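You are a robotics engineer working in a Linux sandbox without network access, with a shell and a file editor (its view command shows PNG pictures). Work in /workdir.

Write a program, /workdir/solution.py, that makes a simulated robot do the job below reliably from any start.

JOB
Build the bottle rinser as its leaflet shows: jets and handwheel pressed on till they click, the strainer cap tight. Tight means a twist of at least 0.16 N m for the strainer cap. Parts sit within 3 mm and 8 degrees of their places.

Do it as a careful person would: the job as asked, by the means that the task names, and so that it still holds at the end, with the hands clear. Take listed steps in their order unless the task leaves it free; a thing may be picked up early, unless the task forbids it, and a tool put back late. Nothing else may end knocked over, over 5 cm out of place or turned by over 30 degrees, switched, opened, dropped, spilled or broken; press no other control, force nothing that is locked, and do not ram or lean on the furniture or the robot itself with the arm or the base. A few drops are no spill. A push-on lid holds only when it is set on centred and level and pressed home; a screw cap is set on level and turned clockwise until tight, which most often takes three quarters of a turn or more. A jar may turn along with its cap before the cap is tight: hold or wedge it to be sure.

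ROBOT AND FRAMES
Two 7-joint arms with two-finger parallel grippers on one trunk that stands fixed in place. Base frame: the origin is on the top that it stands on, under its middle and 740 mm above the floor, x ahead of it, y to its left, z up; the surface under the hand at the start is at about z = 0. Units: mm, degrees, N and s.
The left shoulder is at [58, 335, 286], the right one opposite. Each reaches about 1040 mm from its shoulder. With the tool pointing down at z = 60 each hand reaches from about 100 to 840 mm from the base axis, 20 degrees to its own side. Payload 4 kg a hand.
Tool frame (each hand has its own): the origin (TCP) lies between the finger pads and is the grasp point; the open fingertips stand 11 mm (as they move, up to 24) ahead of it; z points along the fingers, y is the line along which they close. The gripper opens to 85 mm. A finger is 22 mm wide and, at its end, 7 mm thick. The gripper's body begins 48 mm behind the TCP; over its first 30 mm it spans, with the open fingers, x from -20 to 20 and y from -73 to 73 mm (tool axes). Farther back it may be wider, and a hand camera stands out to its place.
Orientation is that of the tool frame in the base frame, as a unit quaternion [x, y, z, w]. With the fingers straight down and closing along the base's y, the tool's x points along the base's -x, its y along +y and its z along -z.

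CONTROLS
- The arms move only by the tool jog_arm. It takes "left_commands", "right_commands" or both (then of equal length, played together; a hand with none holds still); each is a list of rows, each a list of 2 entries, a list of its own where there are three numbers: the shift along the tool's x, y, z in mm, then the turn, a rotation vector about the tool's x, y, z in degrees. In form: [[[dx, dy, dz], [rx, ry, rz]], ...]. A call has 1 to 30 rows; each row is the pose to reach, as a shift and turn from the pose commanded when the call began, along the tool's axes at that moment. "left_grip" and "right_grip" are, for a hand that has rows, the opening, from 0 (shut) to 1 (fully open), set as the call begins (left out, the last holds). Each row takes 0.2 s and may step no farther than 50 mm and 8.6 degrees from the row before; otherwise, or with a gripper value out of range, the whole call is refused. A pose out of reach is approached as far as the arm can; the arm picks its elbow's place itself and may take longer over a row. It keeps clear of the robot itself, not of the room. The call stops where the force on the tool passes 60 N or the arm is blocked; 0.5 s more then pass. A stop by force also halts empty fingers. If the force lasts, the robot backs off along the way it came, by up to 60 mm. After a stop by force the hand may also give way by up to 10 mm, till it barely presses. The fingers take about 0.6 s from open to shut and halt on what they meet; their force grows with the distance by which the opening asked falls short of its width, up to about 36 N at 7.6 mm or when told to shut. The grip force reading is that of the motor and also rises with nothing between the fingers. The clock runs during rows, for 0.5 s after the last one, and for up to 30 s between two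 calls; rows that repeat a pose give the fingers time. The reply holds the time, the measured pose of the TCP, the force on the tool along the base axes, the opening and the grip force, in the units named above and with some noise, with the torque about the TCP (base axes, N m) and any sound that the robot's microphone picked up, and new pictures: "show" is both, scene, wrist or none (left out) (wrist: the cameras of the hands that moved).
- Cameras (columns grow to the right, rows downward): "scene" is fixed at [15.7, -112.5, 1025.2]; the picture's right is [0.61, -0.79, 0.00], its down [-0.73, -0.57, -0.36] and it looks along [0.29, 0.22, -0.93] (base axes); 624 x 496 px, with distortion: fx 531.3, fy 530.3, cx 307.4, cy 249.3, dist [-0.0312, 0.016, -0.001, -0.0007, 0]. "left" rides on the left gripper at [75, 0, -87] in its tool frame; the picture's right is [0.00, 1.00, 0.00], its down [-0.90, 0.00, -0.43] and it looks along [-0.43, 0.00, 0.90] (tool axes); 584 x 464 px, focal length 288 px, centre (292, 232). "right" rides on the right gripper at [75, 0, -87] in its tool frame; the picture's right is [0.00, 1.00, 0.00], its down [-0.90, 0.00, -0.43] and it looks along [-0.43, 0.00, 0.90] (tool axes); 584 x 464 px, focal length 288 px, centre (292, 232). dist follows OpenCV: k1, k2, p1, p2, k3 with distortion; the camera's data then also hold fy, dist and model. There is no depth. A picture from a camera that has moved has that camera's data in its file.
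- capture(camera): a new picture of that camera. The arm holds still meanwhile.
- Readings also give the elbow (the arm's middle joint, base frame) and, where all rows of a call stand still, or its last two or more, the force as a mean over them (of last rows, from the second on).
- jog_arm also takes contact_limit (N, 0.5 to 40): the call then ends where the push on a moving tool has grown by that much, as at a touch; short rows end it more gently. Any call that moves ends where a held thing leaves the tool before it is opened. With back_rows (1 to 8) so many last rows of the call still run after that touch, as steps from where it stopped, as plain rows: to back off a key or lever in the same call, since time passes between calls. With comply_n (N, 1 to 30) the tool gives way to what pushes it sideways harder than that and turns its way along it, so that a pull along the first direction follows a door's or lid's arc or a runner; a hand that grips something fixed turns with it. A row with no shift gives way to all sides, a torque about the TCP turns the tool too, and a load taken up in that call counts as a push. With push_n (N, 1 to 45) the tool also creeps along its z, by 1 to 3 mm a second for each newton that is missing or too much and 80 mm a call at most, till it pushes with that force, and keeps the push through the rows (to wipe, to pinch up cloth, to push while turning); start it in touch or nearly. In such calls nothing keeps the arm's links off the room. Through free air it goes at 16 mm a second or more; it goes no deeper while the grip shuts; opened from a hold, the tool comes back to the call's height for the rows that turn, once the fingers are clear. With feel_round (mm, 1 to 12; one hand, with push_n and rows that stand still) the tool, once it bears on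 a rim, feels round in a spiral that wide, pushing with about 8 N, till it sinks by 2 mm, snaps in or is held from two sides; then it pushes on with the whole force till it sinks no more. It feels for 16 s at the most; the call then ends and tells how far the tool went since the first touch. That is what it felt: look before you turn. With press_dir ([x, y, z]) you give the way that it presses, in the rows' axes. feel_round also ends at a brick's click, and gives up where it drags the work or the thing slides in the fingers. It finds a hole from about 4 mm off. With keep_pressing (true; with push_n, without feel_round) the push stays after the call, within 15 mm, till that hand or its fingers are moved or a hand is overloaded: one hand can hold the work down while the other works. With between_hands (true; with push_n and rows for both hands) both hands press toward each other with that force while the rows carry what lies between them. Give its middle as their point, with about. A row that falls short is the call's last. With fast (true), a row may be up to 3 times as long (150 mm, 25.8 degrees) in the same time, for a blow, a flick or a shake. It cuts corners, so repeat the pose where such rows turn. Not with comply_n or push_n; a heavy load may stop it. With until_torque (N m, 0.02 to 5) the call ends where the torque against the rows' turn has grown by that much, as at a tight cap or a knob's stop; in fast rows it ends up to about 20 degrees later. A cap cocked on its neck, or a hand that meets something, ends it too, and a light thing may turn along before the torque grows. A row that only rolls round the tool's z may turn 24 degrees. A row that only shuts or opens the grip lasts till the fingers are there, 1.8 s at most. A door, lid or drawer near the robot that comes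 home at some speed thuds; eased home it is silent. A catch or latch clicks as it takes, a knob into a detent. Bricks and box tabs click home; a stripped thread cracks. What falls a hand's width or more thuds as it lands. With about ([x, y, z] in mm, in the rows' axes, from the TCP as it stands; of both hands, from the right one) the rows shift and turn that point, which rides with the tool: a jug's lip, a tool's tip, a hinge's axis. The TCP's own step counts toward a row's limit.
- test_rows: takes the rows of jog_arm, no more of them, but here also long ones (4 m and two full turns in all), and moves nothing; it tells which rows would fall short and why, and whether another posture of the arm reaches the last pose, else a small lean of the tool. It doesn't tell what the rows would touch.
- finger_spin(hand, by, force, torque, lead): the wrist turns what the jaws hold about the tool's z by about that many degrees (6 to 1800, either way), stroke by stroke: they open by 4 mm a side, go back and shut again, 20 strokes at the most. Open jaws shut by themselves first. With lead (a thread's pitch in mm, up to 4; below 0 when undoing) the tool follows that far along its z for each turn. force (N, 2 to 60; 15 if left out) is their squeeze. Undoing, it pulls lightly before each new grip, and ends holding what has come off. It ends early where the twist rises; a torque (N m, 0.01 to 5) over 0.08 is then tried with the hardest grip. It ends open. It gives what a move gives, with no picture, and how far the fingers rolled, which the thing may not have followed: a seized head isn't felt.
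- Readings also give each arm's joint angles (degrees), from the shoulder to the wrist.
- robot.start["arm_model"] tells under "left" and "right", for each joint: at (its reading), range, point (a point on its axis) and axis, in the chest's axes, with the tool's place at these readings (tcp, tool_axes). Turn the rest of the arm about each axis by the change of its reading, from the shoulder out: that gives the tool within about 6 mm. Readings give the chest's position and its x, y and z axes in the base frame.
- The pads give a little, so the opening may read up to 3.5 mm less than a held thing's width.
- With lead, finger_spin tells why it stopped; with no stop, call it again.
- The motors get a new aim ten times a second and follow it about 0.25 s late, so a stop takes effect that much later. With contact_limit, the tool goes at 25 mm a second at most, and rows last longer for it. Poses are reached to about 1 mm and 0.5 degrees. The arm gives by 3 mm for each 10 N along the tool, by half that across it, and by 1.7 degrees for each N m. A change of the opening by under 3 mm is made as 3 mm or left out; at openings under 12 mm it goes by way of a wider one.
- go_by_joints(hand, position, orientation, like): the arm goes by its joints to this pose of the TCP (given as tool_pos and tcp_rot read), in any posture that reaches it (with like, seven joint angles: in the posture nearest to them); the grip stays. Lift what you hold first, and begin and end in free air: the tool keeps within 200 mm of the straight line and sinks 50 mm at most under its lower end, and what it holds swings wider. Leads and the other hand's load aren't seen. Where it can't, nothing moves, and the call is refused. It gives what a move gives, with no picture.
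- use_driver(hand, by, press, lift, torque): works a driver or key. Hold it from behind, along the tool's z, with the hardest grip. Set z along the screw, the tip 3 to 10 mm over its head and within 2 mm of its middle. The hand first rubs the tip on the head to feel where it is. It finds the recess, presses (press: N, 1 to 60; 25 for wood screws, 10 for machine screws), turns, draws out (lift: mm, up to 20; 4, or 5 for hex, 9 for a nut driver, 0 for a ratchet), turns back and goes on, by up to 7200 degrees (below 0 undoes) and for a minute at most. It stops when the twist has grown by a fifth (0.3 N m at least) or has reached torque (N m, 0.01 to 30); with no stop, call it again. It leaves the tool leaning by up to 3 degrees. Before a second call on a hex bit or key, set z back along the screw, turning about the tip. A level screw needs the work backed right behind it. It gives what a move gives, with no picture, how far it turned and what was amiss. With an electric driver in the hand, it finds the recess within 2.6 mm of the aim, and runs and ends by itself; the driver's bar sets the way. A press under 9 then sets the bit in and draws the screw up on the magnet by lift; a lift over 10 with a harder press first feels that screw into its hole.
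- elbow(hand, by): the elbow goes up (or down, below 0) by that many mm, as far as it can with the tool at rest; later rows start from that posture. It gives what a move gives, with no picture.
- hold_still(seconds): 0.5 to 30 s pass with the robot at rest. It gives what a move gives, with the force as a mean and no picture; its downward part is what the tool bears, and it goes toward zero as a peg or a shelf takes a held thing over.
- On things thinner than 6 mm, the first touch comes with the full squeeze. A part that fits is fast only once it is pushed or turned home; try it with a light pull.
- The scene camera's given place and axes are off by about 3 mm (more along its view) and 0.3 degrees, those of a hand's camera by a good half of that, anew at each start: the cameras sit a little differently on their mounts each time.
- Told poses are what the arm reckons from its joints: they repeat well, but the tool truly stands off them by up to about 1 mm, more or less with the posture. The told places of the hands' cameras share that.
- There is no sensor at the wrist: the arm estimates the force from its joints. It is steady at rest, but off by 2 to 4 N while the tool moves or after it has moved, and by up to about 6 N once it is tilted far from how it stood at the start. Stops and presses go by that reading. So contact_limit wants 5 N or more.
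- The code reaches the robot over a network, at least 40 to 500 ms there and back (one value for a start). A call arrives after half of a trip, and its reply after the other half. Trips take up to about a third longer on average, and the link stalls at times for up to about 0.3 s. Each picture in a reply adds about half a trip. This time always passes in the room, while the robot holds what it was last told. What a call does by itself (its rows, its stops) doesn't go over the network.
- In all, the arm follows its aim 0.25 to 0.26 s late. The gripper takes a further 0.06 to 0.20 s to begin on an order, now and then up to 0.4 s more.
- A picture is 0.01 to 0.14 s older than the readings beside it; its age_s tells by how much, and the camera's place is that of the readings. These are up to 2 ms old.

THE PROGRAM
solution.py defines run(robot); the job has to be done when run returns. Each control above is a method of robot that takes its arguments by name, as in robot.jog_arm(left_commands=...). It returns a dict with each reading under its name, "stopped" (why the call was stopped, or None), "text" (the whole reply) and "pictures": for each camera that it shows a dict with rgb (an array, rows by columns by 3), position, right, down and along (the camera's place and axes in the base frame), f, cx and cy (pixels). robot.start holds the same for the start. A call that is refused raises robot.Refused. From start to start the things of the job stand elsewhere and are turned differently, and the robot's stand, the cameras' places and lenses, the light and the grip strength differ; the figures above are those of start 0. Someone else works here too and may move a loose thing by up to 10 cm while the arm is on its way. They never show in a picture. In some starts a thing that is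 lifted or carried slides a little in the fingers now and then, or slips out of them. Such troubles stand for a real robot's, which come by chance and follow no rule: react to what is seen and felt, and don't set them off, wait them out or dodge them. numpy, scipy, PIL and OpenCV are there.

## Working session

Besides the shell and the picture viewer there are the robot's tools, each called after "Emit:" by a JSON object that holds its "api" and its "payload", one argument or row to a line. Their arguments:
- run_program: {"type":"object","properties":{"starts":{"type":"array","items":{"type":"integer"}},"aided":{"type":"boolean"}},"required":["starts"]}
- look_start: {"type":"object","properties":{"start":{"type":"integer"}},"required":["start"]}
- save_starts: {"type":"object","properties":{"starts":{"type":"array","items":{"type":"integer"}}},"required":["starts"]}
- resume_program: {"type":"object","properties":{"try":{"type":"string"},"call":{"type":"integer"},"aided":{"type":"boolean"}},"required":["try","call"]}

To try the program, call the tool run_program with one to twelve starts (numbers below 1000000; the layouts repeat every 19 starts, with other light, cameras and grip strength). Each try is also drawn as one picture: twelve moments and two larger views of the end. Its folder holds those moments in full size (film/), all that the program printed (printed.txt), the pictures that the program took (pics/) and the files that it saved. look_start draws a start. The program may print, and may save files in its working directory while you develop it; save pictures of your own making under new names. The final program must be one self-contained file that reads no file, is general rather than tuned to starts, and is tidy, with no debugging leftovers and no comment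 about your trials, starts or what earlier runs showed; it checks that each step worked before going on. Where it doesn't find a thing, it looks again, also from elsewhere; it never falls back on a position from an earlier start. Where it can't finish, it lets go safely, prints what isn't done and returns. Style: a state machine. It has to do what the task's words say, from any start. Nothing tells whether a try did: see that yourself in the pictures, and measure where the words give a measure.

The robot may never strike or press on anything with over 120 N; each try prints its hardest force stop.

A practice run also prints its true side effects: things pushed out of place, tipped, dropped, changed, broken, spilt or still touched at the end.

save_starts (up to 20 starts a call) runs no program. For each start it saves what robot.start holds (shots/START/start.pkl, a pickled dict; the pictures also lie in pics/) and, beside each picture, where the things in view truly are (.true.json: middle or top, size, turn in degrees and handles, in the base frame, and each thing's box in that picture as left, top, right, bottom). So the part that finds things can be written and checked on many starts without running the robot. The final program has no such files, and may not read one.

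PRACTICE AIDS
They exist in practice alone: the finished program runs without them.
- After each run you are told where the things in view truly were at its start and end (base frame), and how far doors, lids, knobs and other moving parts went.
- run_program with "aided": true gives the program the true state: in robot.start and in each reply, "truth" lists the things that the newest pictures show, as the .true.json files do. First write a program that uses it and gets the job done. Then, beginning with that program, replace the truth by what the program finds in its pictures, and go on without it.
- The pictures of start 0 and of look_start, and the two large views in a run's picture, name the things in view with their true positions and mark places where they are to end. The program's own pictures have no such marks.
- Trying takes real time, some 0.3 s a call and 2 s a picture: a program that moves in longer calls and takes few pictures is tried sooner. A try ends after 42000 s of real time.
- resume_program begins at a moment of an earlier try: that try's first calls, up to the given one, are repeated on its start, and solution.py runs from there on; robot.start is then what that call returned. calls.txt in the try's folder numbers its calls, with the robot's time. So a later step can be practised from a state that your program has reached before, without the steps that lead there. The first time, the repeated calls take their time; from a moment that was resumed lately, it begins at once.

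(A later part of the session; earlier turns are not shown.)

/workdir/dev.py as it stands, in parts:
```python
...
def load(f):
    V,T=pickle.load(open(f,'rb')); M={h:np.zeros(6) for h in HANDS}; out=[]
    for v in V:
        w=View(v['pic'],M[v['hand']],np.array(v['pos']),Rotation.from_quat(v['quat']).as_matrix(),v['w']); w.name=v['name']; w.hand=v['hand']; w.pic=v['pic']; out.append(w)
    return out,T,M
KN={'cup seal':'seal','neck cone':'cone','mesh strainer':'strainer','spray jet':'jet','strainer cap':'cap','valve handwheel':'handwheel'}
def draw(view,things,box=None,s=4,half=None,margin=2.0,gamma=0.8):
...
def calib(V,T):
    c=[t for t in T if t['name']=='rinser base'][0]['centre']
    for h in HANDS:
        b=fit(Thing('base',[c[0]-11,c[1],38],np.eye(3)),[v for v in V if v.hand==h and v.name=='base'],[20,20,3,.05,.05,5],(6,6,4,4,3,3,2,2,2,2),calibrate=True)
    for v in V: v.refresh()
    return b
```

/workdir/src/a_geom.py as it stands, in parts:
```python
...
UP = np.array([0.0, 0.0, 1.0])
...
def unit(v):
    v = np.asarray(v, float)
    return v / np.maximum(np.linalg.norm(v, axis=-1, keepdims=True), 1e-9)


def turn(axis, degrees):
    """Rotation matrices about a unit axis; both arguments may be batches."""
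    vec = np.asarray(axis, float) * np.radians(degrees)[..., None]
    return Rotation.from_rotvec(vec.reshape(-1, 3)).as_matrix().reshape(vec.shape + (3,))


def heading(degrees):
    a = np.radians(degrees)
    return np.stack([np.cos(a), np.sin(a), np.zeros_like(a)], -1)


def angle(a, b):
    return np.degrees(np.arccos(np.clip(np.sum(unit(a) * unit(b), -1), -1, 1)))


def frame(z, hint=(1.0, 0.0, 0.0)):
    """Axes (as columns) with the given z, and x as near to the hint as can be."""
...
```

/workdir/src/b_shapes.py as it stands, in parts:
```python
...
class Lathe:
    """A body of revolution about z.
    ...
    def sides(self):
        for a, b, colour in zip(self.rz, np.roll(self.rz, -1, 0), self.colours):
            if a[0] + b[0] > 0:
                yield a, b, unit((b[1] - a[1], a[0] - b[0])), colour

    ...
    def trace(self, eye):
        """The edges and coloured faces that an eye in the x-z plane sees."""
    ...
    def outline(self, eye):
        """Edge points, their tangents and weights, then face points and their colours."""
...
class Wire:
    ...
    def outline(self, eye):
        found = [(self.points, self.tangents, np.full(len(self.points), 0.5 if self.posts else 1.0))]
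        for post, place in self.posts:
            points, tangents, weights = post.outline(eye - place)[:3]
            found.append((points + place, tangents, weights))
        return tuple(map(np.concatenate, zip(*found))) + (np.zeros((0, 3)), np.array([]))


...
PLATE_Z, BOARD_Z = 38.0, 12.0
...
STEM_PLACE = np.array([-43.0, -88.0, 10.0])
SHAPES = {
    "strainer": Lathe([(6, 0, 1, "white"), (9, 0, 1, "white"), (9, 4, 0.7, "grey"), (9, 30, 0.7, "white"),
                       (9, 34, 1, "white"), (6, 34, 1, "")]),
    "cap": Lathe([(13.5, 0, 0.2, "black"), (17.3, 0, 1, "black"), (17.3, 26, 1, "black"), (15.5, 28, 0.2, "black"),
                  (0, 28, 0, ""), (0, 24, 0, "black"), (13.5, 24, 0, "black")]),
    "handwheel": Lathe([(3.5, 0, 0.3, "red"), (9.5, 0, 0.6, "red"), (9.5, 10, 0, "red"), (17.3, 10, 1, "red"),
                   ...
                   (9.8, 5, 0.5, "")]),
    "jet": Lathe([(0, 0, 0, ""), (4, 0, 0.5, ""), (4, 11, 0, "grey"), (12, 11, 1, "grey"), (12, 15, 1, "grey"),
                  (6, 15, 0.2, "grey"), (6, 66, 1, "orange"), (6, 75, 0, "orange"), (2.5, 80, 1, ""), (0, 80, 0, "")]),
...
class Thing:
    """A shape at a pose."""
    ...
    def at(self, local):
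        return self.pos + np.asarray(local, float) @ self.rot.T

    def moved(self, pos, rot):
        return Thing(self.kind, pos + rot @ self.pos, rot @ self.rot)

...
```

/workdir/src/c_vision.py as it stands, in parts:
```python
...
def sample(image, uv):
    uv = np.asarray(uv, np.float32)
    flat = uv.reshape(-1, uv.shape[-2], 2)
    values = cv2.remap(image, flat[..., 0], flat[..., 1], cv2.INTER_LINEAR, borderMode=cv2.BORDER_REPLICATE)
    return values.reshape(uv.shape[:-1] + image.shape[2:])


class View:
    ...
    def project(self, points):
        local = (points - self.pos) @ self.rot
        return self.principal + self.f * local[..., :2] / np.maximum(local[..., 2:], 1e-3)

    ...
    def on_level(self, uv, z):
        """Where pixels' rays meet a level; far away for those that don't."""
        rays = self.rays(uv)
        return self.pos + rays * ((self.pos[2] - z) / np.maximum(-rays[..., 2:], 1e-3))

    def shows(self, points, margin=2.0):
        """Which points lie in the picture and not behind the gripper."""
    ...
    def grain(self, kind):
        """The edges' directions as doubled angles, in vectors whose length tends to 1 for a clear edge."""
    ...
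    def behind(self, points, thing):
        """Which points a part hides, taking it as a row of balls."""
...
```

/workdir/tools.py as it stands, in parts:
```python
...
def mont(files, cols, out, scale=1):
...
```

```bash
cd /workdir
python3 - <<'E'
s=open('src/b_shapes.py').read()
a=s.index('    "strainer": Lathe'); b=s.index('    "jet": Lathe')
s=s[:a]+'''    "strainer": Lathe([(5.6, 0, 1, "white"), (9, 0, 1, "white"), (9, 3.7, 0.5, ""), (8.6, 3.7, 0, "grey"),
                       (8.6, 30.3, 0, ""), (9, 30.3, 0.5, "white"), (9, 34, 1, "white"), (5.6, 34, 1, "")]),
    "cap": Lathe([(13.5, 0, 0.2, "black"), (17.2, 0, 1, "black"), (17.2, 26, 0.7, "black"), (15.3, 28, 0.4, "black"),
                  (0, 28, 0, ""), (0, 24, 0, "black"), (13.5, 24, 0, "black")]),
    "handwheel": Lathe([(3.5, 0, 0.3, "red"), (9.5, 0, 0.6, "red"), (9.5, 10, 0, "red"), (17.3, 10, 1, "red"),
                        (17.3, 22, 1, "red"), (0, 22, 0, ""), (0, 11, 0, ""), (3.5, 11, 0, "")]),
    "seal": Lathe([(9.2, 0, 1, "blue"), (17, 0, 1, "blue"), (17, 9, 1, "blue"), (9.2, 9, 1, "blue")]),
    "cone": Lathe([(9.3, 0, 0.7, "white"), (16, 0, 0.7, "white"), (22, 6, 0, "white"), (25, 12, 0, "white"),
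                   (26, 18, 0, "white"), (26, 28, 1, "white"), (23, 28, 1, "white"), (22.5, 17, 0, "white"),
                   (19, 9, 0, "white"), (14, 4, 0, "white"), (9.3, 4, 0.7, "")]),
'''+s[b:]
open('src/b_shapes.py','w').write(s)
E
cat > src/d_world.py <<'E'


# ---------------------------------------------------------------- the bench

class Terrain:
    """A height map of the bench."""

    CELL = 2.0
    CORNER = np.array([-200.0, -900.0])
    CELLS = (550, 900)

    def __init__(self, heights=None):
        self.heights = np.zeros(self.CELLS, np.float32) if heights is None else heights.copy()
        self.grown = {}

    @classmethod
    def cells(cls, points):
        index = np.round((np.asarray(points)[..., :2] - cls.CORNER) / cls.CELL).astype(int)
        return np.clip(index[..., 0], 0, cls.CELLS[0] - 1), np.clip(index[..., 1], 0, cls.CELLS[1] - 1)

    @classmethod
    def places(cls):
        return np.moveaxis(np.indices(cls.CELLS), 0, -1) * cls.CELL + cls.CORNER

    def add_points(self, points):
        np.maximum.at(self.heights, self.cells(points), points[:, 2])

    def add_block(self, thing, low, high):
        """A block in a thing's frame, from its low corner (x, y) to its high one (x, y, z)."""
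        x, y = np.meshgrid(np.arange(low[0], high[0] + 0.1), np.arange(low[1], high[1] + 0.1))
        self.add_points(thing.at(np.stack([x.ravel(), y.ravel(), np.full(x.size, high[2])], 1)))

    def add_column(self, centre, radius, top):
        inside = np.linalg.norm(self.places() - centre[:2], axis=2) < radius
        self.heights[inside] = np.maximum(self.heights[inside], top)

    def height(self, points, radius=0.0):
        """The greatest height within a radius of each point."""
        if radius not in self.grown:
            size = 2 * int(round(radius / self.CELL)) + 1
            self.grown[radius] = cv2.dilate(self.heights, cv2.getStructuringElement(cv2.MORPH_ELLIPSE, (size, size)))
        return self.grown[radius][self.cells(points)]

    def gap(self, thing):
        """How far a part floats over what lies under it."""
        skin = thing.at(thing.shape.skin[::5])
        return np.percentile(skin[:, 2] - self.height(skin), 3)


class Bench:
    """What is known of the bench: the fixed things, the loose parts and the fitted ones."""

    def __init__(self, shoulders):
        self.board = self.base = self.leaflet = None
        self.cloth = np.zeros(Terrain.CELLS, bool)
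        self.loose, self.fitted = [], {}
        self.stands = Terrain()
        for shoulder in shoulders:
            self.stands.add_column(shoulder, 48, 340)
        self.stands.add_column(np.zeros(2), 78, 105)
        self.fixed = self.stands

    def rebuild(self):
        ground = Terrain(self.stands.heights)
        ground.heights[self.cloth] = 135
        ground.add_block(self.board, (-130, -350), (130, 350, 0))
        ground.add_block(self.board, (83, -306), (113, -110, 16))
        ground.add_block(self.base, (-82, -113), (82, 113, 0))
        ground.add_block(self.base, (82, -95), (104, -81, -5))
        ground.add_block(self.base, STEM_PLACE[:2] - 12, STEM_PLACE + (12, 12, 0))
        for post, place in self.base.shape.posts:
            ground.add_points(self.base.at(post.skin + place))
        local = (Terrain.places() - self.leaflet.pos[:2]) @ self.leaflet.rot[:2, :2]
        slope = np.where((local[..., 0] > -1) & (np.abs(local[..., 1]) < 213), 5 + 1.39 * local[..., 0], 0)
        ground.heights = np.maximum(ground.heights, np.where(local[..., 0] > 230, 900, slope)).astype(np.float32)
        self.fixed = ground

    def parts(self, without=None):
        return [part for part in self.loose + list(self.fitted.values()) if part is not without]

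    def terrain(self, without=None):
        ground = Terrain(self.fixed.heights)
        for part in self.parts(without):
            ground.add_points(part.at(part.shape.skin))
        return ground


# ---------------------------------------------------------------- finding things

def stances(kind):
    """Directions that a loose part's axis may have."""
    rings = {"jet": [(0, 1), (95, 48)], "strainer": [(0, 1), (90, 16)], "seal": [(0, 1), (35, 8), (80, 8)],
             "cone": [(0, 1), (27, 8), (58, 12), (90, 12), (150, 8), (180, 1)]}
    rings = rings.get(kind, [(0, 1), (25, 6), (60, 12), (90, 16), (155, 6), (180, 1)])
    return np.concatenate([np.sin(np.radians(tilt)) * heading(np.arange(count) * 360.0 / count)
                           + np.cos(np.radians(tilt)) * UP for tilt, count in rings])


def slide(thing, view, radius):
    """Shifts a thing on its level, by up to radius, to where it matches a picture best."""
    points, tangents, weights, spots, colours = thing.outline(view.pos)
    uv = view.project(points)
    du, dv = unit(view.project(points + 0.1 * tangents) - uv).T
    middle = view.project(thing.centre)
    reach = int(radius * view.f / ((thing.centre - view.pos) @ view.rot[:, 2])) + 2
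    low = np.floor(uv.min(0)).astype(int) - 2
    width, height = np.ceil(uv.max(0)).astype(int) + 3 - low
    window = np.float32([[1, 0, reach - low[0]], [0, 1, reach - low[1]]])

    def match(image, pixels, values):
        pattern = np.zeros((height, width) + image.shape[2:], np.float32)
        col, row = (np.round(pixels).astype(int) - low).clip(0, (width - 1, height - 1)).T
        np.add.at(pattern, (row, col), values)
        patch = cv2.warpAffine(image, window, (width + 2 * reach, height + 2 * reach), flags=cv2.INTER_NEAREST)
        return cv2.matchTemplate(patch, pattern, cv2.TM_CCORR)

    doubled = np.stack([dv * dv - du * du, -2 * du * dv], 1) * (weights / weights.sum())[:, None]
    merit = cv2.GaussianBlur(match(view.grain(thing.kind), uv, doubled), (0, 0), 0.7)
    if len(spots):
        merit *= sum(match(view.colour(name), view.project(spots[colours == name]), 1.0 / len(spots))
                     for name in set(colours)) ** 2
    _, best, _, where = cv2.minMaxLoc(merit)
    found = thing.moved(view.on_level(middle + where - reach, thing.centre[2]) - thing.centre, np.eye(3))
    found.score = best
    return found


def agreement(thing, view, others=(), margin=2.0):
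    """How well a picture bears a thing out (0 to 1), and the share of the thing that it shows."""
    _, uv, normals, weights, share = view.trace(thing, others, margin)
    if len(uv) < 8:
        return 0.0, 0.0
    doubled = np.stack([normals[:, 0] ** 2 - normals[:, 1] ** 2, 2 * normals[:, 0] * normals[:, 1]], 1)
    along = np.sum(sample(view.grain(thing.kind), uv[None])[0] * doubled, 1)
    score = max(0.0, float(along @ weights / weights.sum()))
    spots, colours = thing.outline(view.pos)[3:]
    shown = view.shows(spots, margin)
    for other in others:
        shown &= ~view.behind(spots, other)
    for name in set(colours[shown]):
        score *= float(sample(view.colour(name), view.project(spots[shown & (colours == name)])[None]).mean())
    return score, share


def judge(thing, views, others=()):
    """Sets a thing's score from the pictures that show enough of it, the better ones counting more."""
    scores = [score for score, share in (agreement(thing, view, others) for view in views) if share > 0.4]
    scores = sorted(scores + [0.0] * (min(2, len(views)) - len(scores)), reverse=True)
    thing.score = float(np.average(scores, weights=0.6 ** np.arange(len(scores)))) if scores else 0.0
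    return thing


def best_views(views, point, count, size=25.0):
    """The pictures that show a place whole, nearest and steepest first."""
    around = point + size * heading(np.arange(0.0, 360.0, 60.0))
    showing = [view for view in views if view.shows(around).all()]
    return sorted(showing, key=lambda v: np.linalg.norm(v.pos - point) ** 2 / max(v.pos[2] - point[2], 1.0))[:count]


def settle(thing, views, others=()):
    """Finds a part's height along the first picture's ray, then fits it to all the pictures."""
    ray = (views[0].pos - thing.centre) / (views[0].pos[2] - thing.centre[2])
    tries = [judge(thing.moved(rise * ray, np.eye(3)), views) for rise in (0, -4, 4, -8, 8)]
    thing = max(tries, key=lambda t: t.score)
    thing = fit(thing, views, (5, 5, 5, 15, 15, 15), (4, 3, 3, 2, 2, 1.5), others=others)
    return judge(thing, views, others)


def hints(kind, view, ground):
    """Places where a picture hints at a part of a kind."""
    scale = view.f / view.pos[2]
    colour = {"seal": "blue", "handwheel": "red", "jet": "orange", "cap": "black"}.get(kind)
    size = 9.0 if kind == "jet" else 1.4 * SHAPES[kind].radius
    if colour:
        cue, least = view.colour(colour), 0.5 if kind == "cap" else 0.3
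    else:
        cue, least = np.linalg.norm(view.grain(kind), axis=2) * view.colour("white"), 0.2
    cue = cv2.GaussianBlur(cue, (0, 0), 0.5 * size * scale)
    rows, cols = np.nonzero((cue == ndimage.maximum_filter(cue, int(size * scale) + 3)) & (cue > least))
    uv = np.stack([cols, rows], 1)[np.argsort(-cue[rows, cols])]
    points = view.on_level(uv, 20.0)
    points = view.on_level(uv, np.minimum(ground.height(points), PLATE_Z)[:, None] + 12.0)
    good = view.shows(points, 6.0) & (np.linalg.norm(points - view.pos, axis=1) < 1.6 * view.pos[2])
    return [(point, pixel) for point, pixel in zip(points[good], uv[good]) if ground.height(point, 4) < 90]


def guesses(kind, view, pixel, ground, radius):
    """The poses, over all stances, in which a part matches a picture best near a pixel."""
    shape, found = SHAPES[kind], []
    anchor = 73.0 if kind == "jet" else shape.middle[2]
    floor = min(float(ground.height(view.on_level(pixel, 20.0))), PLATE_Z)
    for axis in stances(kind):
        rot = frame(axis)
        depth = -((shape.skin[::7] - anchor * UP) @ rot[2]).min()
        level = (17.0 if kind == "jet" and axis[2] > 0.9 else floor) + depth
        if level < view.pos[2] - 40:
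            found.append(slide(Thing(kind, view.on_level(pixel, level) - anchor * axis, rot), view, radius))
    return sorted(found, key=lambda thing: -thing.score)


def overlaps(a, b):
    """Whether two parts would take up the same room."""
    if a.kind == b.kind == "jet":
        return min(np.linalg.norm(a.at((0, 0, z)) - b.at((0, 0, z))) for z in (13, 40, 73)) < 9
    cores = [np.linspace(t.at((0, 0, 8)), t.at((0, 0, 73)), 14) if t.kind == "jet" else t.centre[None] for t in (a, b)]
    apart = np.linalg.norm(cores[0][:, None] - cores[1], axis=2).min()
    return apart < 0.6 * sum(6 if t.kind == "jet" else t.shape.radius for t in (a, b))


FOUND = 0.4


def find_parts(kind, views, ground, known, near=None, within=np.inf):
    """All parts of a kind that the pictures show, other than the known ones, the surest first."""
    found, tried = [], []
    seeds = [(view, point, pixel) for view in views for point, pixel in hints(kind, view, ground)]
    for view, point, pixel in sorted(seeds, key=lambda s: np.linalg.norm(s[0].pos - s[1])):
        if near is not None and np.linalg.norm((point - near)[:2]) > within:
            continue
        if sum(np.linalg.norm(point - other) < 14 for other in tried) >= 2:
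            continue
        if any(view.behind(point[None], part)[0] for part in known + found):
            continue
        tried.append(point)
        radius = {"jet": 6.0, "cone": 24.0}.get(kind, 12.0)
        options = [guess for guess in guesses(kind, view, pixel, ground, radius)[:3] if guess.score > 0.2]
        options = [settle(guess, [view] + [v for v in best_views(views, guess.centre, 4) if v is not view][:3])
                   for guess in options]
        options = [part for part in options if part.score > FOUND and (rests(part, ground) or in_rack(part))]
        if options:
            found.append(max(options, key=lambda part: part.score))
    kept = []
    for part in sorted(found, key=lambda part: -part.score):
        if not any(overlaps(part, other) for other in known + kept):
            kept.append(part)
    return kept


def rests(part, ground):
    return -5 < ground.gap(part) < 14


def in_rack(part):
    return part.kind == "jet" and part.axis[2] > 0.95 and 5 < part.pos[2] < 50


def colour_votes(views, name, level):
    """For each cell of the bench, the share of the pictures showing it in which it has a colour."""
    cells = Terrain.places()[::2, ::2].reshape(-1, 2)
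    points = np.column_stack([cells, np.full(len(cells), level)])
    votes, counts = np.zeros(len(points)), np.zeros(len(points))
    for view in views:
        shown = np.linalg.norm(points - view.pos, axis=1) < 1.7 * view.pos[2]
        shown[shown] = view.shows(points[shown], 8.0)
        col, row = np.round(view.project(points[shown])).astype(int).T
        votes[shown] += view.colour(name)[row, col]
        counts[shown] += 1
    share = (votes / np.maximum(counts, 1)).reshape(Terrain.CELLS[0] // 2, -1)
    return np.kron(share, np.ones((2, 2)))


def find_board(views):
    yellow = ndimage.binary_opening(colour_votes(views, "yellow", BOARD_Z) > 0.45, iterations=2)
    labels, count = ndimage.label(yellow)
    if not count:
        return None, yellow
    yellow = labels == np.argmax(np.bincount(labels[yellow]))
    centre, size, degrees = cv2.minAreaRect(Terrain.places()[yellow].astype(np.float32))
    if abs(max(size) - 700) > 40 or abs(min(size) - 260) > 40:
        return None, yellow
    yaw = (degrees + (90 if size[0] > size[1] else 0) + 90) % 180 - 90
    board = Thing("board", (*centre, BOARD_Z), turn(UP, yaw))
    return fit(board, views, (10, 10, 0.05, 0.01, 0.01, 3), (8, 6, 4, 3, 2)), yellow


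def find_base(views, board, yellow):
    local = (Terrain.places() - board.pos[:2]) @ board.rot[:2, :2]
    depth = ndimage.distance_transform_edt(~yellow & (np.abs(local) < (130, 350)).all(2))
    centre = np.append(Terrain.places()[depth > 0.9 * depth.max()].mean(0), PLATE_Z)
    seeing = best_views(views, centre, 4, 70.0)
    if not seeing:
        return None
    options = [slide(Thing("base", centre, turn(UP, yaw) @ board.rot), seeing[0], 30.0)
               for yaw in np.arange(0.0, 360.0, 3.0)]
    base = fit(max(options, key=lambda t: t.score), seeing, (10, 10, 0.5, 0.01, 0.01, 5), (5, 4, 3, 3, 2))
    return base if judge(base, seeing).score > 0.25 else None


def find_leaflet(views, board):
    """The leaflet leans back beyond the board; its lower edge is placed first, then its sides."""

    def contrast(leaflet, points, inward):
        total = []
        for view in views:
            inner, outer = leaflet.at(points + inward), leaflet.at(points - inward)
            shown = view.shows(inner, 6.0) & (np.linalg.norm(inner - view.pos, axis=1) < 450)
            if shown.any():
                pair = np.stack([view.project(inner[shown]), view.project(outer[shown])])
                total += list(np.clip(-np.diff(sample(view.log, pair)[..., 1], axis=0)[0], -0.4, 0.4))
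        return np.sum(total) / (len(total) + 5)

    def best(options, points, inward):
        return max(options, key=lambda leaflet: contrast(leaflet, points, inward))

    views = [view for view in views if view.shows(board.at([(190, y, 0) for y in range(-200, 201, 50)])).sum() > 1]
    lower = np.array([(0, y, 2.0) for y in range(-140, 141, 20)])
    leaflet = best([Thing("leaflet", board.at((x, 0, -BOARD_Z)), turn(UP, yaw) @ board.rot)
                    for x in range(140, 270, 3) for yaw in range(-8, 9)], lower, np.array([2.5, 0, 1.5]))
    if contrast(leaflet, lower, np.array([2.5, 0, 1.5])) < 0.1:
        return None
    ends = np.array([(0.723 * z, y, z + 2) for z in range(5, 120, 12) for y in (-210, 210)])
    leaflet = best([leaflet.moved(y * leaflet.rot[:, 1], np.eye(3)) for y in range(-180, 181, 3)],
                   ends, ends * (0, -3 / 210, 0))
    return fit(leaflet, views, (3, 3, 0.1, 0.01, 0.01, 1), (2, 2, 1.5))


def find_cloth(views):
    blue = colour_votes(views, "blue", 45.0) > 0.4
    return ndimage.binary_dilation(ndimage.binary_opening(blue, iterations=14), iterations=8)
E
cat > tmp/c5.py <<'E'
from dev import *
def check(V,T,show=None):
    sv=[v for v in V if v.name=='survey']; allv=[v for v in V if v.name in('survey','base')]
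    t0=time.time()
    B=Bench([np.array([60,330.]),np.array([60,-330.])])
    B.board,y=find_board(sv); B.base=find_base(sv,B.board,y)
    print('board',B.board.pos,'base',B.base.pos,Rotation.from_matrix(B.base.rot).as_rotvec(degrees=True),B.base.score,'%.1fs'%(time.time()-t0))
    calib(V,T)
    B.leaflet=find_leaflet(sv,B.board); B.cloth=find_cloth(sv); B.rebuild()
    L=[t for t in T if 'leaf' in t['name']]
    print('leaflet',B.leaflet.pos,Rotation.from_matrix(B.leaflet.rot).as_rotvec(degrees=True),L and (L[0]['centre'],L[0]['yaw']),'%.1fs'%(time.time()-t0), B.cloth.sum())
    for k in ('jet','seal','handwheel','cap','cone','strainer'):
        t0=time.time()
        F=find_parts(k,sv,B.fixed,B.loose)
        tt=[t for t in T if KN.get(t['name'])==k]
        print(k,len(F),'/',len(tt),'%.1fs'%(time.time()-t0),end=': ')
        for f in F:
            t=min(tt,key=lambda t:np.linalg.norm(f.centre-t['centre']))
            print('%.2f'%f.score,(f.centre-t['centre']).round(0).astype(int).tolist(),'%d/%d'%(angle(f.axis,UP),t['tilt']),end='; ')
        print()
        B.loose+=F[:len(tt)]
    return B,sv
for st in (7,16,1):
    V,T,M=load(f'runs/005_start{st}/data.pkl')
    B,sv=check(V,T)
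    if st==16: mont([draw(v,B.loose+[B.leaflet,B.board,B.base],(0,0,584,330),1) for v in sv],3,'tmp/a.png')
E
python3 - < tmp/c5.py
```

```text
board [297.48  48.58  11.99] base [277.84  50.22  36.51] [-0.    0.   -0.07] 0.6055035035708993 2.5s
leaflet [472.44 -29.06  -0.01] [-0.    0.   -0.28] ([566.0, -27.0, 133.0], -90.0) 4.7s 2403
jet 4 / 4 2.4s: 0.58 [1, 0, 1] 95/95; 0.58 [1, 0, 0] 94/95; 0.51 [1, 0, 1] 94/95; 0.48 [0, 0, 1] 93/95; 
seal 3 / 4 0.8s: 0.90 [1, 0, 0] 3/0; 0.88 [-1, -1, 0] 8/0; 0.73 [0, 0, 0] 40/39; 
handwheel 1 / 1 0.4s: 0.62 [-4, 1, -2] 32/0; 
cap 1 / 1 1.2s: 0.59 [1, 0, 2] 2/0; 
cone 11 / 4 14.6s: 0.89 [-1, 0, 1] 1/0; 0.89 [-1, 0, 1] 0/0; 0.86 [-1, 0, 1] 0/0; 0.85 [-1, 0, 1] 1/0; 0.67 [-159, 40, 8] 91/0; 0.63 [-53, -72, 38] 95/0; 0.56 [65, -366, 2] 65/0; 0.52 [67, -325, -2] 65/0; 0.48 [-113, -668, -5] 90/0; 0.43 [-17, -783, 1] 99/0; 0.40 [67, -58, -7] 65/0; 
strainer 5 / 1 21.8s: 0.57 [49, -439, -3] 97/90; 0.51 [0, -1, 0] 88/90; 0.50 [-24, -439, 1] 82/90; 0.50 [-52, -438, 6] 98/90; 0.41 [258, 661, 9] 86/90; 
board [346.68  98.86  12.  ] base [325.68  99.13  38.77] [0.   0.   0.57] 0.5958248744866638 1.9s
leaflet [522.15 128.88   0.01] [0.   0.   0.42] ([616.0, 125.0, 133.0], -90.0) 3.9s 0
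jet 4 / 4 2.2s: 0.58 [0, 0, 0] 92/95; 0.54 [0, 0, 0] 94/95; 0.51 [0, -1, 0] 94/95; 0.50 [0, 0, 1] 95/95; 
seal 4 / 4 0.7s: 0.87 [0, 0, 0] 15/0; 0.87 [1, 1, 1] 2/0; 0.69 [0, 1, 2] 46/45; 0.65 [0, 1, -1] 2/0; 
handwheel 1 / 1 0.5s: 0.77 [-3, 0, -3] 18/0; 
cap 1 / 1 1.4s: 0.68 [0, 0, 0] 1/0; 
cone 18 / 4 15.7s: 0.88 [0, 1, 2] 1/0; 0.80 [0, 0, 1] 0/0; 0.79 [-1, 1, 1] 3/0; 0.67 [-232, -673, -7] 87/0; 0.64 [-162, -819, 10] 96/0; 0.64 [1, 1, 2] 60/60; 0.64 [136, -778, -1] 89/0; 0.64 [-179, -749, 7] 90/0; 0.60 [-77, -748, 8] 91/0; 0.55 [-74, -197, 44] 87/0; 0.54 [-109, -819, 8] 95/0; 0.53 [27, -175, -8] 58/0; 0.48 [-262, -662, -6] 84/0; 0.48 [22, -278, -2] 57/0; 0.47 [-139, -574, 8] 88/0; 0.43 [102, -398, 27] 58/0; 0.42 [114, -445, 33] 91/0; 0.41 [-187, -9, -2] 86/0; 
strainer 3 / 1 22.8s: 0.73 [-1, 0, 1] 2/0; 0.44 [-53, -365, -24] 90/0; 0.41 [262, 249, 6] 93/0; 
board [296.79  -2.36  12.  ] base [278.2   -1.83  35.47] [0.   0.   0.09] 0.5632183832300953 2.0s
leaflet [ 465.09 -101.21    0.02] [0.   0.   2.45] ([560.0, -95.0, 133.0], -87.0) 4.1s 6519
jet 4 / 4 2.2s: 0.62 [0, 0, 0] 93/95; 0.60 [-1, 0, 1] 93/95; 0.56 [-1, 0, 1] 92/95; 0.52 [0, 0, 0] 92/95; 
seal 3 / 4 0.9s: 0.89 [-1, 1, 0] 8/0; 0.88 [0, 1, 0] 14/0; 0.87 [0, 0, 0] 7/0; 
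handwheel 1 / 1 0.4s: 0.61 [-2, 2, 2] 31/0; 
cap 1 / 1 1.0s: 0.68 [-1, 0, 2] 89/90; 
cone 18 / 4 13.8s: 0.87 [0, 1, 1] 0/0; 0.86 [-1, 1, 1] 0/0; 0.79 [-1, 1, 1] 0/0; 0.78 [-1, 1, 1] 1/0; 0.59 [62, -350, 3] 67/0; 0.57 [-80, -161, 31] 76/0; 0.54 [63, -303, -5] 67/0; 0.53 [-120, -605, 9] 91/0; 0.50 [-2, -456, 35] 61/0; 0.48 [-76, -596, -5] 91/0; 0.47 [59, -243, -6] 62/0; 0.47 [57, -207, -6] 62/0; 0.46 [102, -360, 48] 56/0; 0.43 [-148, -503, 0] 56/0; 0.43 [-123, 37, 5] 82/0; 0.41 [-78, 64, 12] 87/0; 0.41 [-172, -460, 9] 86/0; 0.41 [92, 0, 13] 62/0; 
strainer 3 / 1 19.1s: 0.44 [0, 0, 2] 0/0; 0.41 [210, 16, -15] 105/0; 0.41 [210, -5, -14] 74/0; 
```

```bash
cd /workdir && ls -la . src tmp runs && cat src/a_geom.py
```

```text
.:
total 60
drwxr-xr-x  8 agent agent 4096 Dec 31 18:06 .
drwxr-xr-x 22 root  root  4096 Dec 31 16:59 ..
-rw-r--r--  1 agent agent 2713 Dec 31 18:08 dev.py
-rw-r--r--  1 agent agent 1359 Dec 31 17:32 lib0.py
drwxr-xr-x  2 agent agent 4096 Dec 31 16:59 pics
drwxr-xr-x  8 agent agent 4096 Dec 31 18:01 runs
drwxr-xr-x 21 agent agent 4096 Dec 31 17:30 shots
-rw-r--r--  1 agent agent 8224 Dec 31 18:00 solution.py
drwxr-xr-x  2 agent agent 4096 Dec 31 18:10 src
drwxr-xr-x  3 agent agent 4096 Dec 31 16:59 start0
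drwxr-xr-x  2 agent agent 4096 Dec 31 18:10 tmp
-rw-r--r--  1 agent agent 1873 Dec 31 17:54 tools.py

runs:
total 32
drwxr-xr-x 8 agent agent 4096 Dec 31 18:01 .
drwxr-xr-x 8 agent agent 4096 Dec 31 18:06 ..
drwxr-xr-x 4 agent agent 4096 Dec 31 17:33 002_start0
drwxr-xr-x 4 agent agent 4096 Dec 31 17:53 003_start0
drwxr-xr-x 4 agent agent 4096 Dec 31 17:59 004_start0
drwxr-xr-x 4 agent agent 4096 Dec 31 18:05 005_start1
drwxr-xr-x 4 agent agent 4096 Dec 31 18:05 005_start16
drwxr-xr-x 4 agent agent 4096 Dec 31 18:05 005_start7

src:
total 56
drwxr-xr-x 2 agent agent  4096 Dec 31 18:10 .
drwxr-xr-x 8 agent agent  4096 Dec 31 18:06 ..
-rw-r--r-- 1 agent agent  5830 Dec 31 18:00 a_geom.py
-rw-r--r-- 1 agent agent  9993 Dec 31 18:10 b_shapes.py
-rw-r--r-- 1 agent agent  9203 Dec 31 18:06 c_vision.py
-rw-r--r-- 1 agent agent 15680 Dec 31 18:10 d_world.py

tmp:
total 9820
drwxr-xr-x 2 agent agent    4096 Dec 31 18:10 .
drwxr-xr-x 8 agent agent    4096 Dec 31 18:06 ..
-rw-r--r-- 1 agent agent 3341136 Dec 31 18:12 a.png
-rw-r--r-- 1 agent agent 1741314 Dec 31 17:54 b.png
-rw-r--r-- 1 agent agent 2820543 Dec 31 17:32 c.png
-rw-r--r-- 1 agent agent     729 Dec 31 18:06 c1.py
-rw-r--r-- 1 agent agent    1255 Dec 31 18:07 c2.py
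-rw-r--r-- 1 agent agent     922 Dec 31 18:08 c3.py
-rw-r--r-- 1 agent agent     874 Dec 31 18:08 c4.py
-rw-r--r-- 1 agent agent    1454 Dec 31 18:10 c5.py
-rw-r--r-- 1 agent agent 2101840 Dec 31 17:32 d.png
-rw-r--r-- 1 agent agent     648 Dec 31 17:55 k.py
-rw-r--r-- 1 agent agent    2771 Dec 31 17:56 t1.py
-rw-r--r-- 1 agent agent    2394 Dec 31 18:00 t2.py
import re

import cv2
import numpy as np
from scipy import ndimage
from scipy.spatial.transform import Rotation

UP = np.array([0.0, 0.0, 1.0])
HANDS = ("left", "right")
SIDE = {"left": 1.0, "right": -1.0}


# ---------------------------------------------------------------- geometry

def unit(v):
    v = np.asarray(v, float)
    return v / np.maximum(np.linalg.norm(v, axis=-1, keepdims=True), 1e-9)


def turn(axis, degrees):
    """Rotation matrices about a unit axis; both arguments may be batches."""
    vec = np.asarray(axis, float) * np.radians(degrees)[..., None]
    return Rotation.from_rotvec(vec.reshape(-1, 3)).as_matrix().reshape(vec.shape + (3,))


def heading(degrees):
    a = np.radians(degrees)
    return np.stack([np.cos(a), np.sin(a), np.zeros_like(a)], -1)


def angle(a, b):
    return np.degrees(np.arccos(np.clip(np.sum(unit(a) * unit(b), -1), -1, 1)))


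def frame(z, hint=(1.0, 0.0, 0.0)):
    """Axes (as columns) with the given z, and x as near to the hint as can be."""
    x = np.asarray(hint, float) - np.dot(hint, z) * z
    if np.linalg.norm(x) < 1e-6:
        x = np.cross(z, (0.3, 0.9, 0.1))
    x = unit(x)
    return np.stack([x, np.cross(z, x), z], 1)


def align(a, b):
    """The least rotation that takes direction a to direction b."""
    axis = np.cross(a, b)
    return turn(unit(axis) if np.linalg.norm(axis) > 1e-9 else frame(a)[:, 0], angle(a, b))


def tool_axes(yaw, pitch=0.0):
    """Fingers down, camera toward the heading yaw; pitch swings the fingers toward the camera's side."""
    return turn(UP, yaw) @ turn((0.0, -1.0, 0.0), pitch) @ np.diag([1.0, -1.0, -1.0])


def wrap(degrees):
    return (degrees + 180.0) % 360.0 - 180.0


def segment_distance(points, a, b):
    ab = b - a
    t = np.clip(np.sum((points - a) * ab, -1) / np.maximum(np.sum(ab * ab, -1), 1e-9), 0, 1)
    return np.linalg.norm(points - a - t[..., None] * ab, axis=-1)


# ---------------------------------------------------------------- arm kinematics

class Chain:
    """Forward and inverse kinematics of one arm, from the robot's own model of it."""

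    SWIVELS = np.arange(-100.0, 101.0, 10.0)

    def __init__(self, model, chest):
        points = np.array(list(model["point"]) + [model["tcp"]], float) + chest
        axes = unit(model["axis"])
        tool = np.array(model["tool_axes"], float).T
        for j, reading in enumerate(model["at"]):
            undo = turn(axes[j], -reading)
            points[j + 1:] = (points[j + 1:] - points[j]) @ undo.T + points[j]
            axes[j + 1:] = axes[j + 1:] @ undo.T
            tool = undo @ tool
        self.points, self.axes = points, axes
        self.tool = Rotation.from_matrix(tool).as_matrix()
        self.range = np.array(model["range"], float)
        self.signs = np.sign(axes.sum(1))
        self.shoulder = np.array([points[0, 0], points[0, 1], points[1, 2]])
        self.upper, self.fore, self.hand = np.diff(points[[1, 3, 5, 7], 2])

    def forward(self, q):
        """Joint places with the TCP last, joint axes, and tool axes, for a batch of postures."""
        q = np.atleast_2d(q)
        rot = np.tile(np.eye(3), (len(q), 1, 1))
        places, axes = [np.tile(self.points[0], (len(q), 1))], []
        for j in range(7):
            axes.append(rot @ self.axes[j])
            rot = rot @ turn(self.axes[j], q[:, j])
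            places.append(places[-1] + rot @ (self.points[j + 1] - self.points[j]))
        return np.stack(places, 1), np.stack(axes, 1), rot @ self.tool

    def follow(self, q, pos, rot, rounds=3):
        """The postures near q that reach the pose, and how far they miss it."""
        q = np.array(np.atleast_2d(q), float)
        for _ in range(rounds):
            places, axes, now = self.forward(q)
            twist = Rotation.from_matrix(rot @ now.transpose(0, 2, 1)).as_rotvec()
            error = np.concatenate([pos - places[:, 7], 300.0 * twist], 1)
            jac = np.concatenate([np.cross(axes, places[:, 7:] - places[:, :7]), 300.0 * axes], 2)
            gram = jac.transpose(0, 2, 1) @ jac + 25.0 * np.eye(6)
            q += np.degrees(jac @ np.linalg.solve(gram, error[..., None]))[..., 0].clip(-20, 20)
        return q, np.linalg.norm(pos - self.forward(q)[0][:, 7], axis=1)

    def margin(self, q):
        return np.minimum(q - self.range[:, 0], self.range[:, 1] - q).min(-1)

    def postures(self, pos, rot):
        """Postures within the joints' ranges that reach a pose, over all elbow places and flips."""
        wrist = pos - self.hand * rot[:, 2]
        span = np.linalg.norm(wrist - self.shoulder)
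        along = (self.upper ** 2 - self.fore ** 2 + span ** 2) / (2 * span)
        if abs(along) >= self.upper:
            return np.zeros((0, 7))
        line = (wrist - self.shoulder) / span
        rim = turn(line, self.SWIVELS) @ frame(line, UP)[:, 0]
        elbow = self.shoulder + along * line + np.sqrt(self.upper ** 2 - along ** 2) * rim
        chain, angles = np.eye(3), []
        for direction in (unit(elbow - self.shoulder), unit(wrist - elbow), rot[:, 2]):
            local = (direction[..., None, :] @ chain)[..., 0, :]
            angles += [np.degrees(np.arctan2(local[:, 1], local[:, 0])), angle(local, UP)]
            chain = chain @ turn(UP, angles[-2]) @ turn((0.0, 1.0, 0.0), angles[-1])
        rest = chain.transpose(0, 2, 1) @ rot @ self.tool.T
        q = np.stack(angles + [np.degrees(np.arctan2(rest[:, 1, 0], rest[:, 0, 0]))], 1)
        q = np.concatenate([q, q * (1, -1, 1, 1, 1, 1, 1) + (180, 0, 180, 0, 0, 0, 0)])
        q = np.concatenate([q, q * (1, 1, 1, 1, 1, -1, 1) + (0, 0, 0, 0, 180, 0, 180)])
        q = wrap(q * self.signs)
        q = q[self.margin(q) > -3.0]
        if not len(q):
            return q
        q, miss = self.follow(q, pos, rot)
        return q[(miss < 1.0) & (self.margin(q) > 0.0)]
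```

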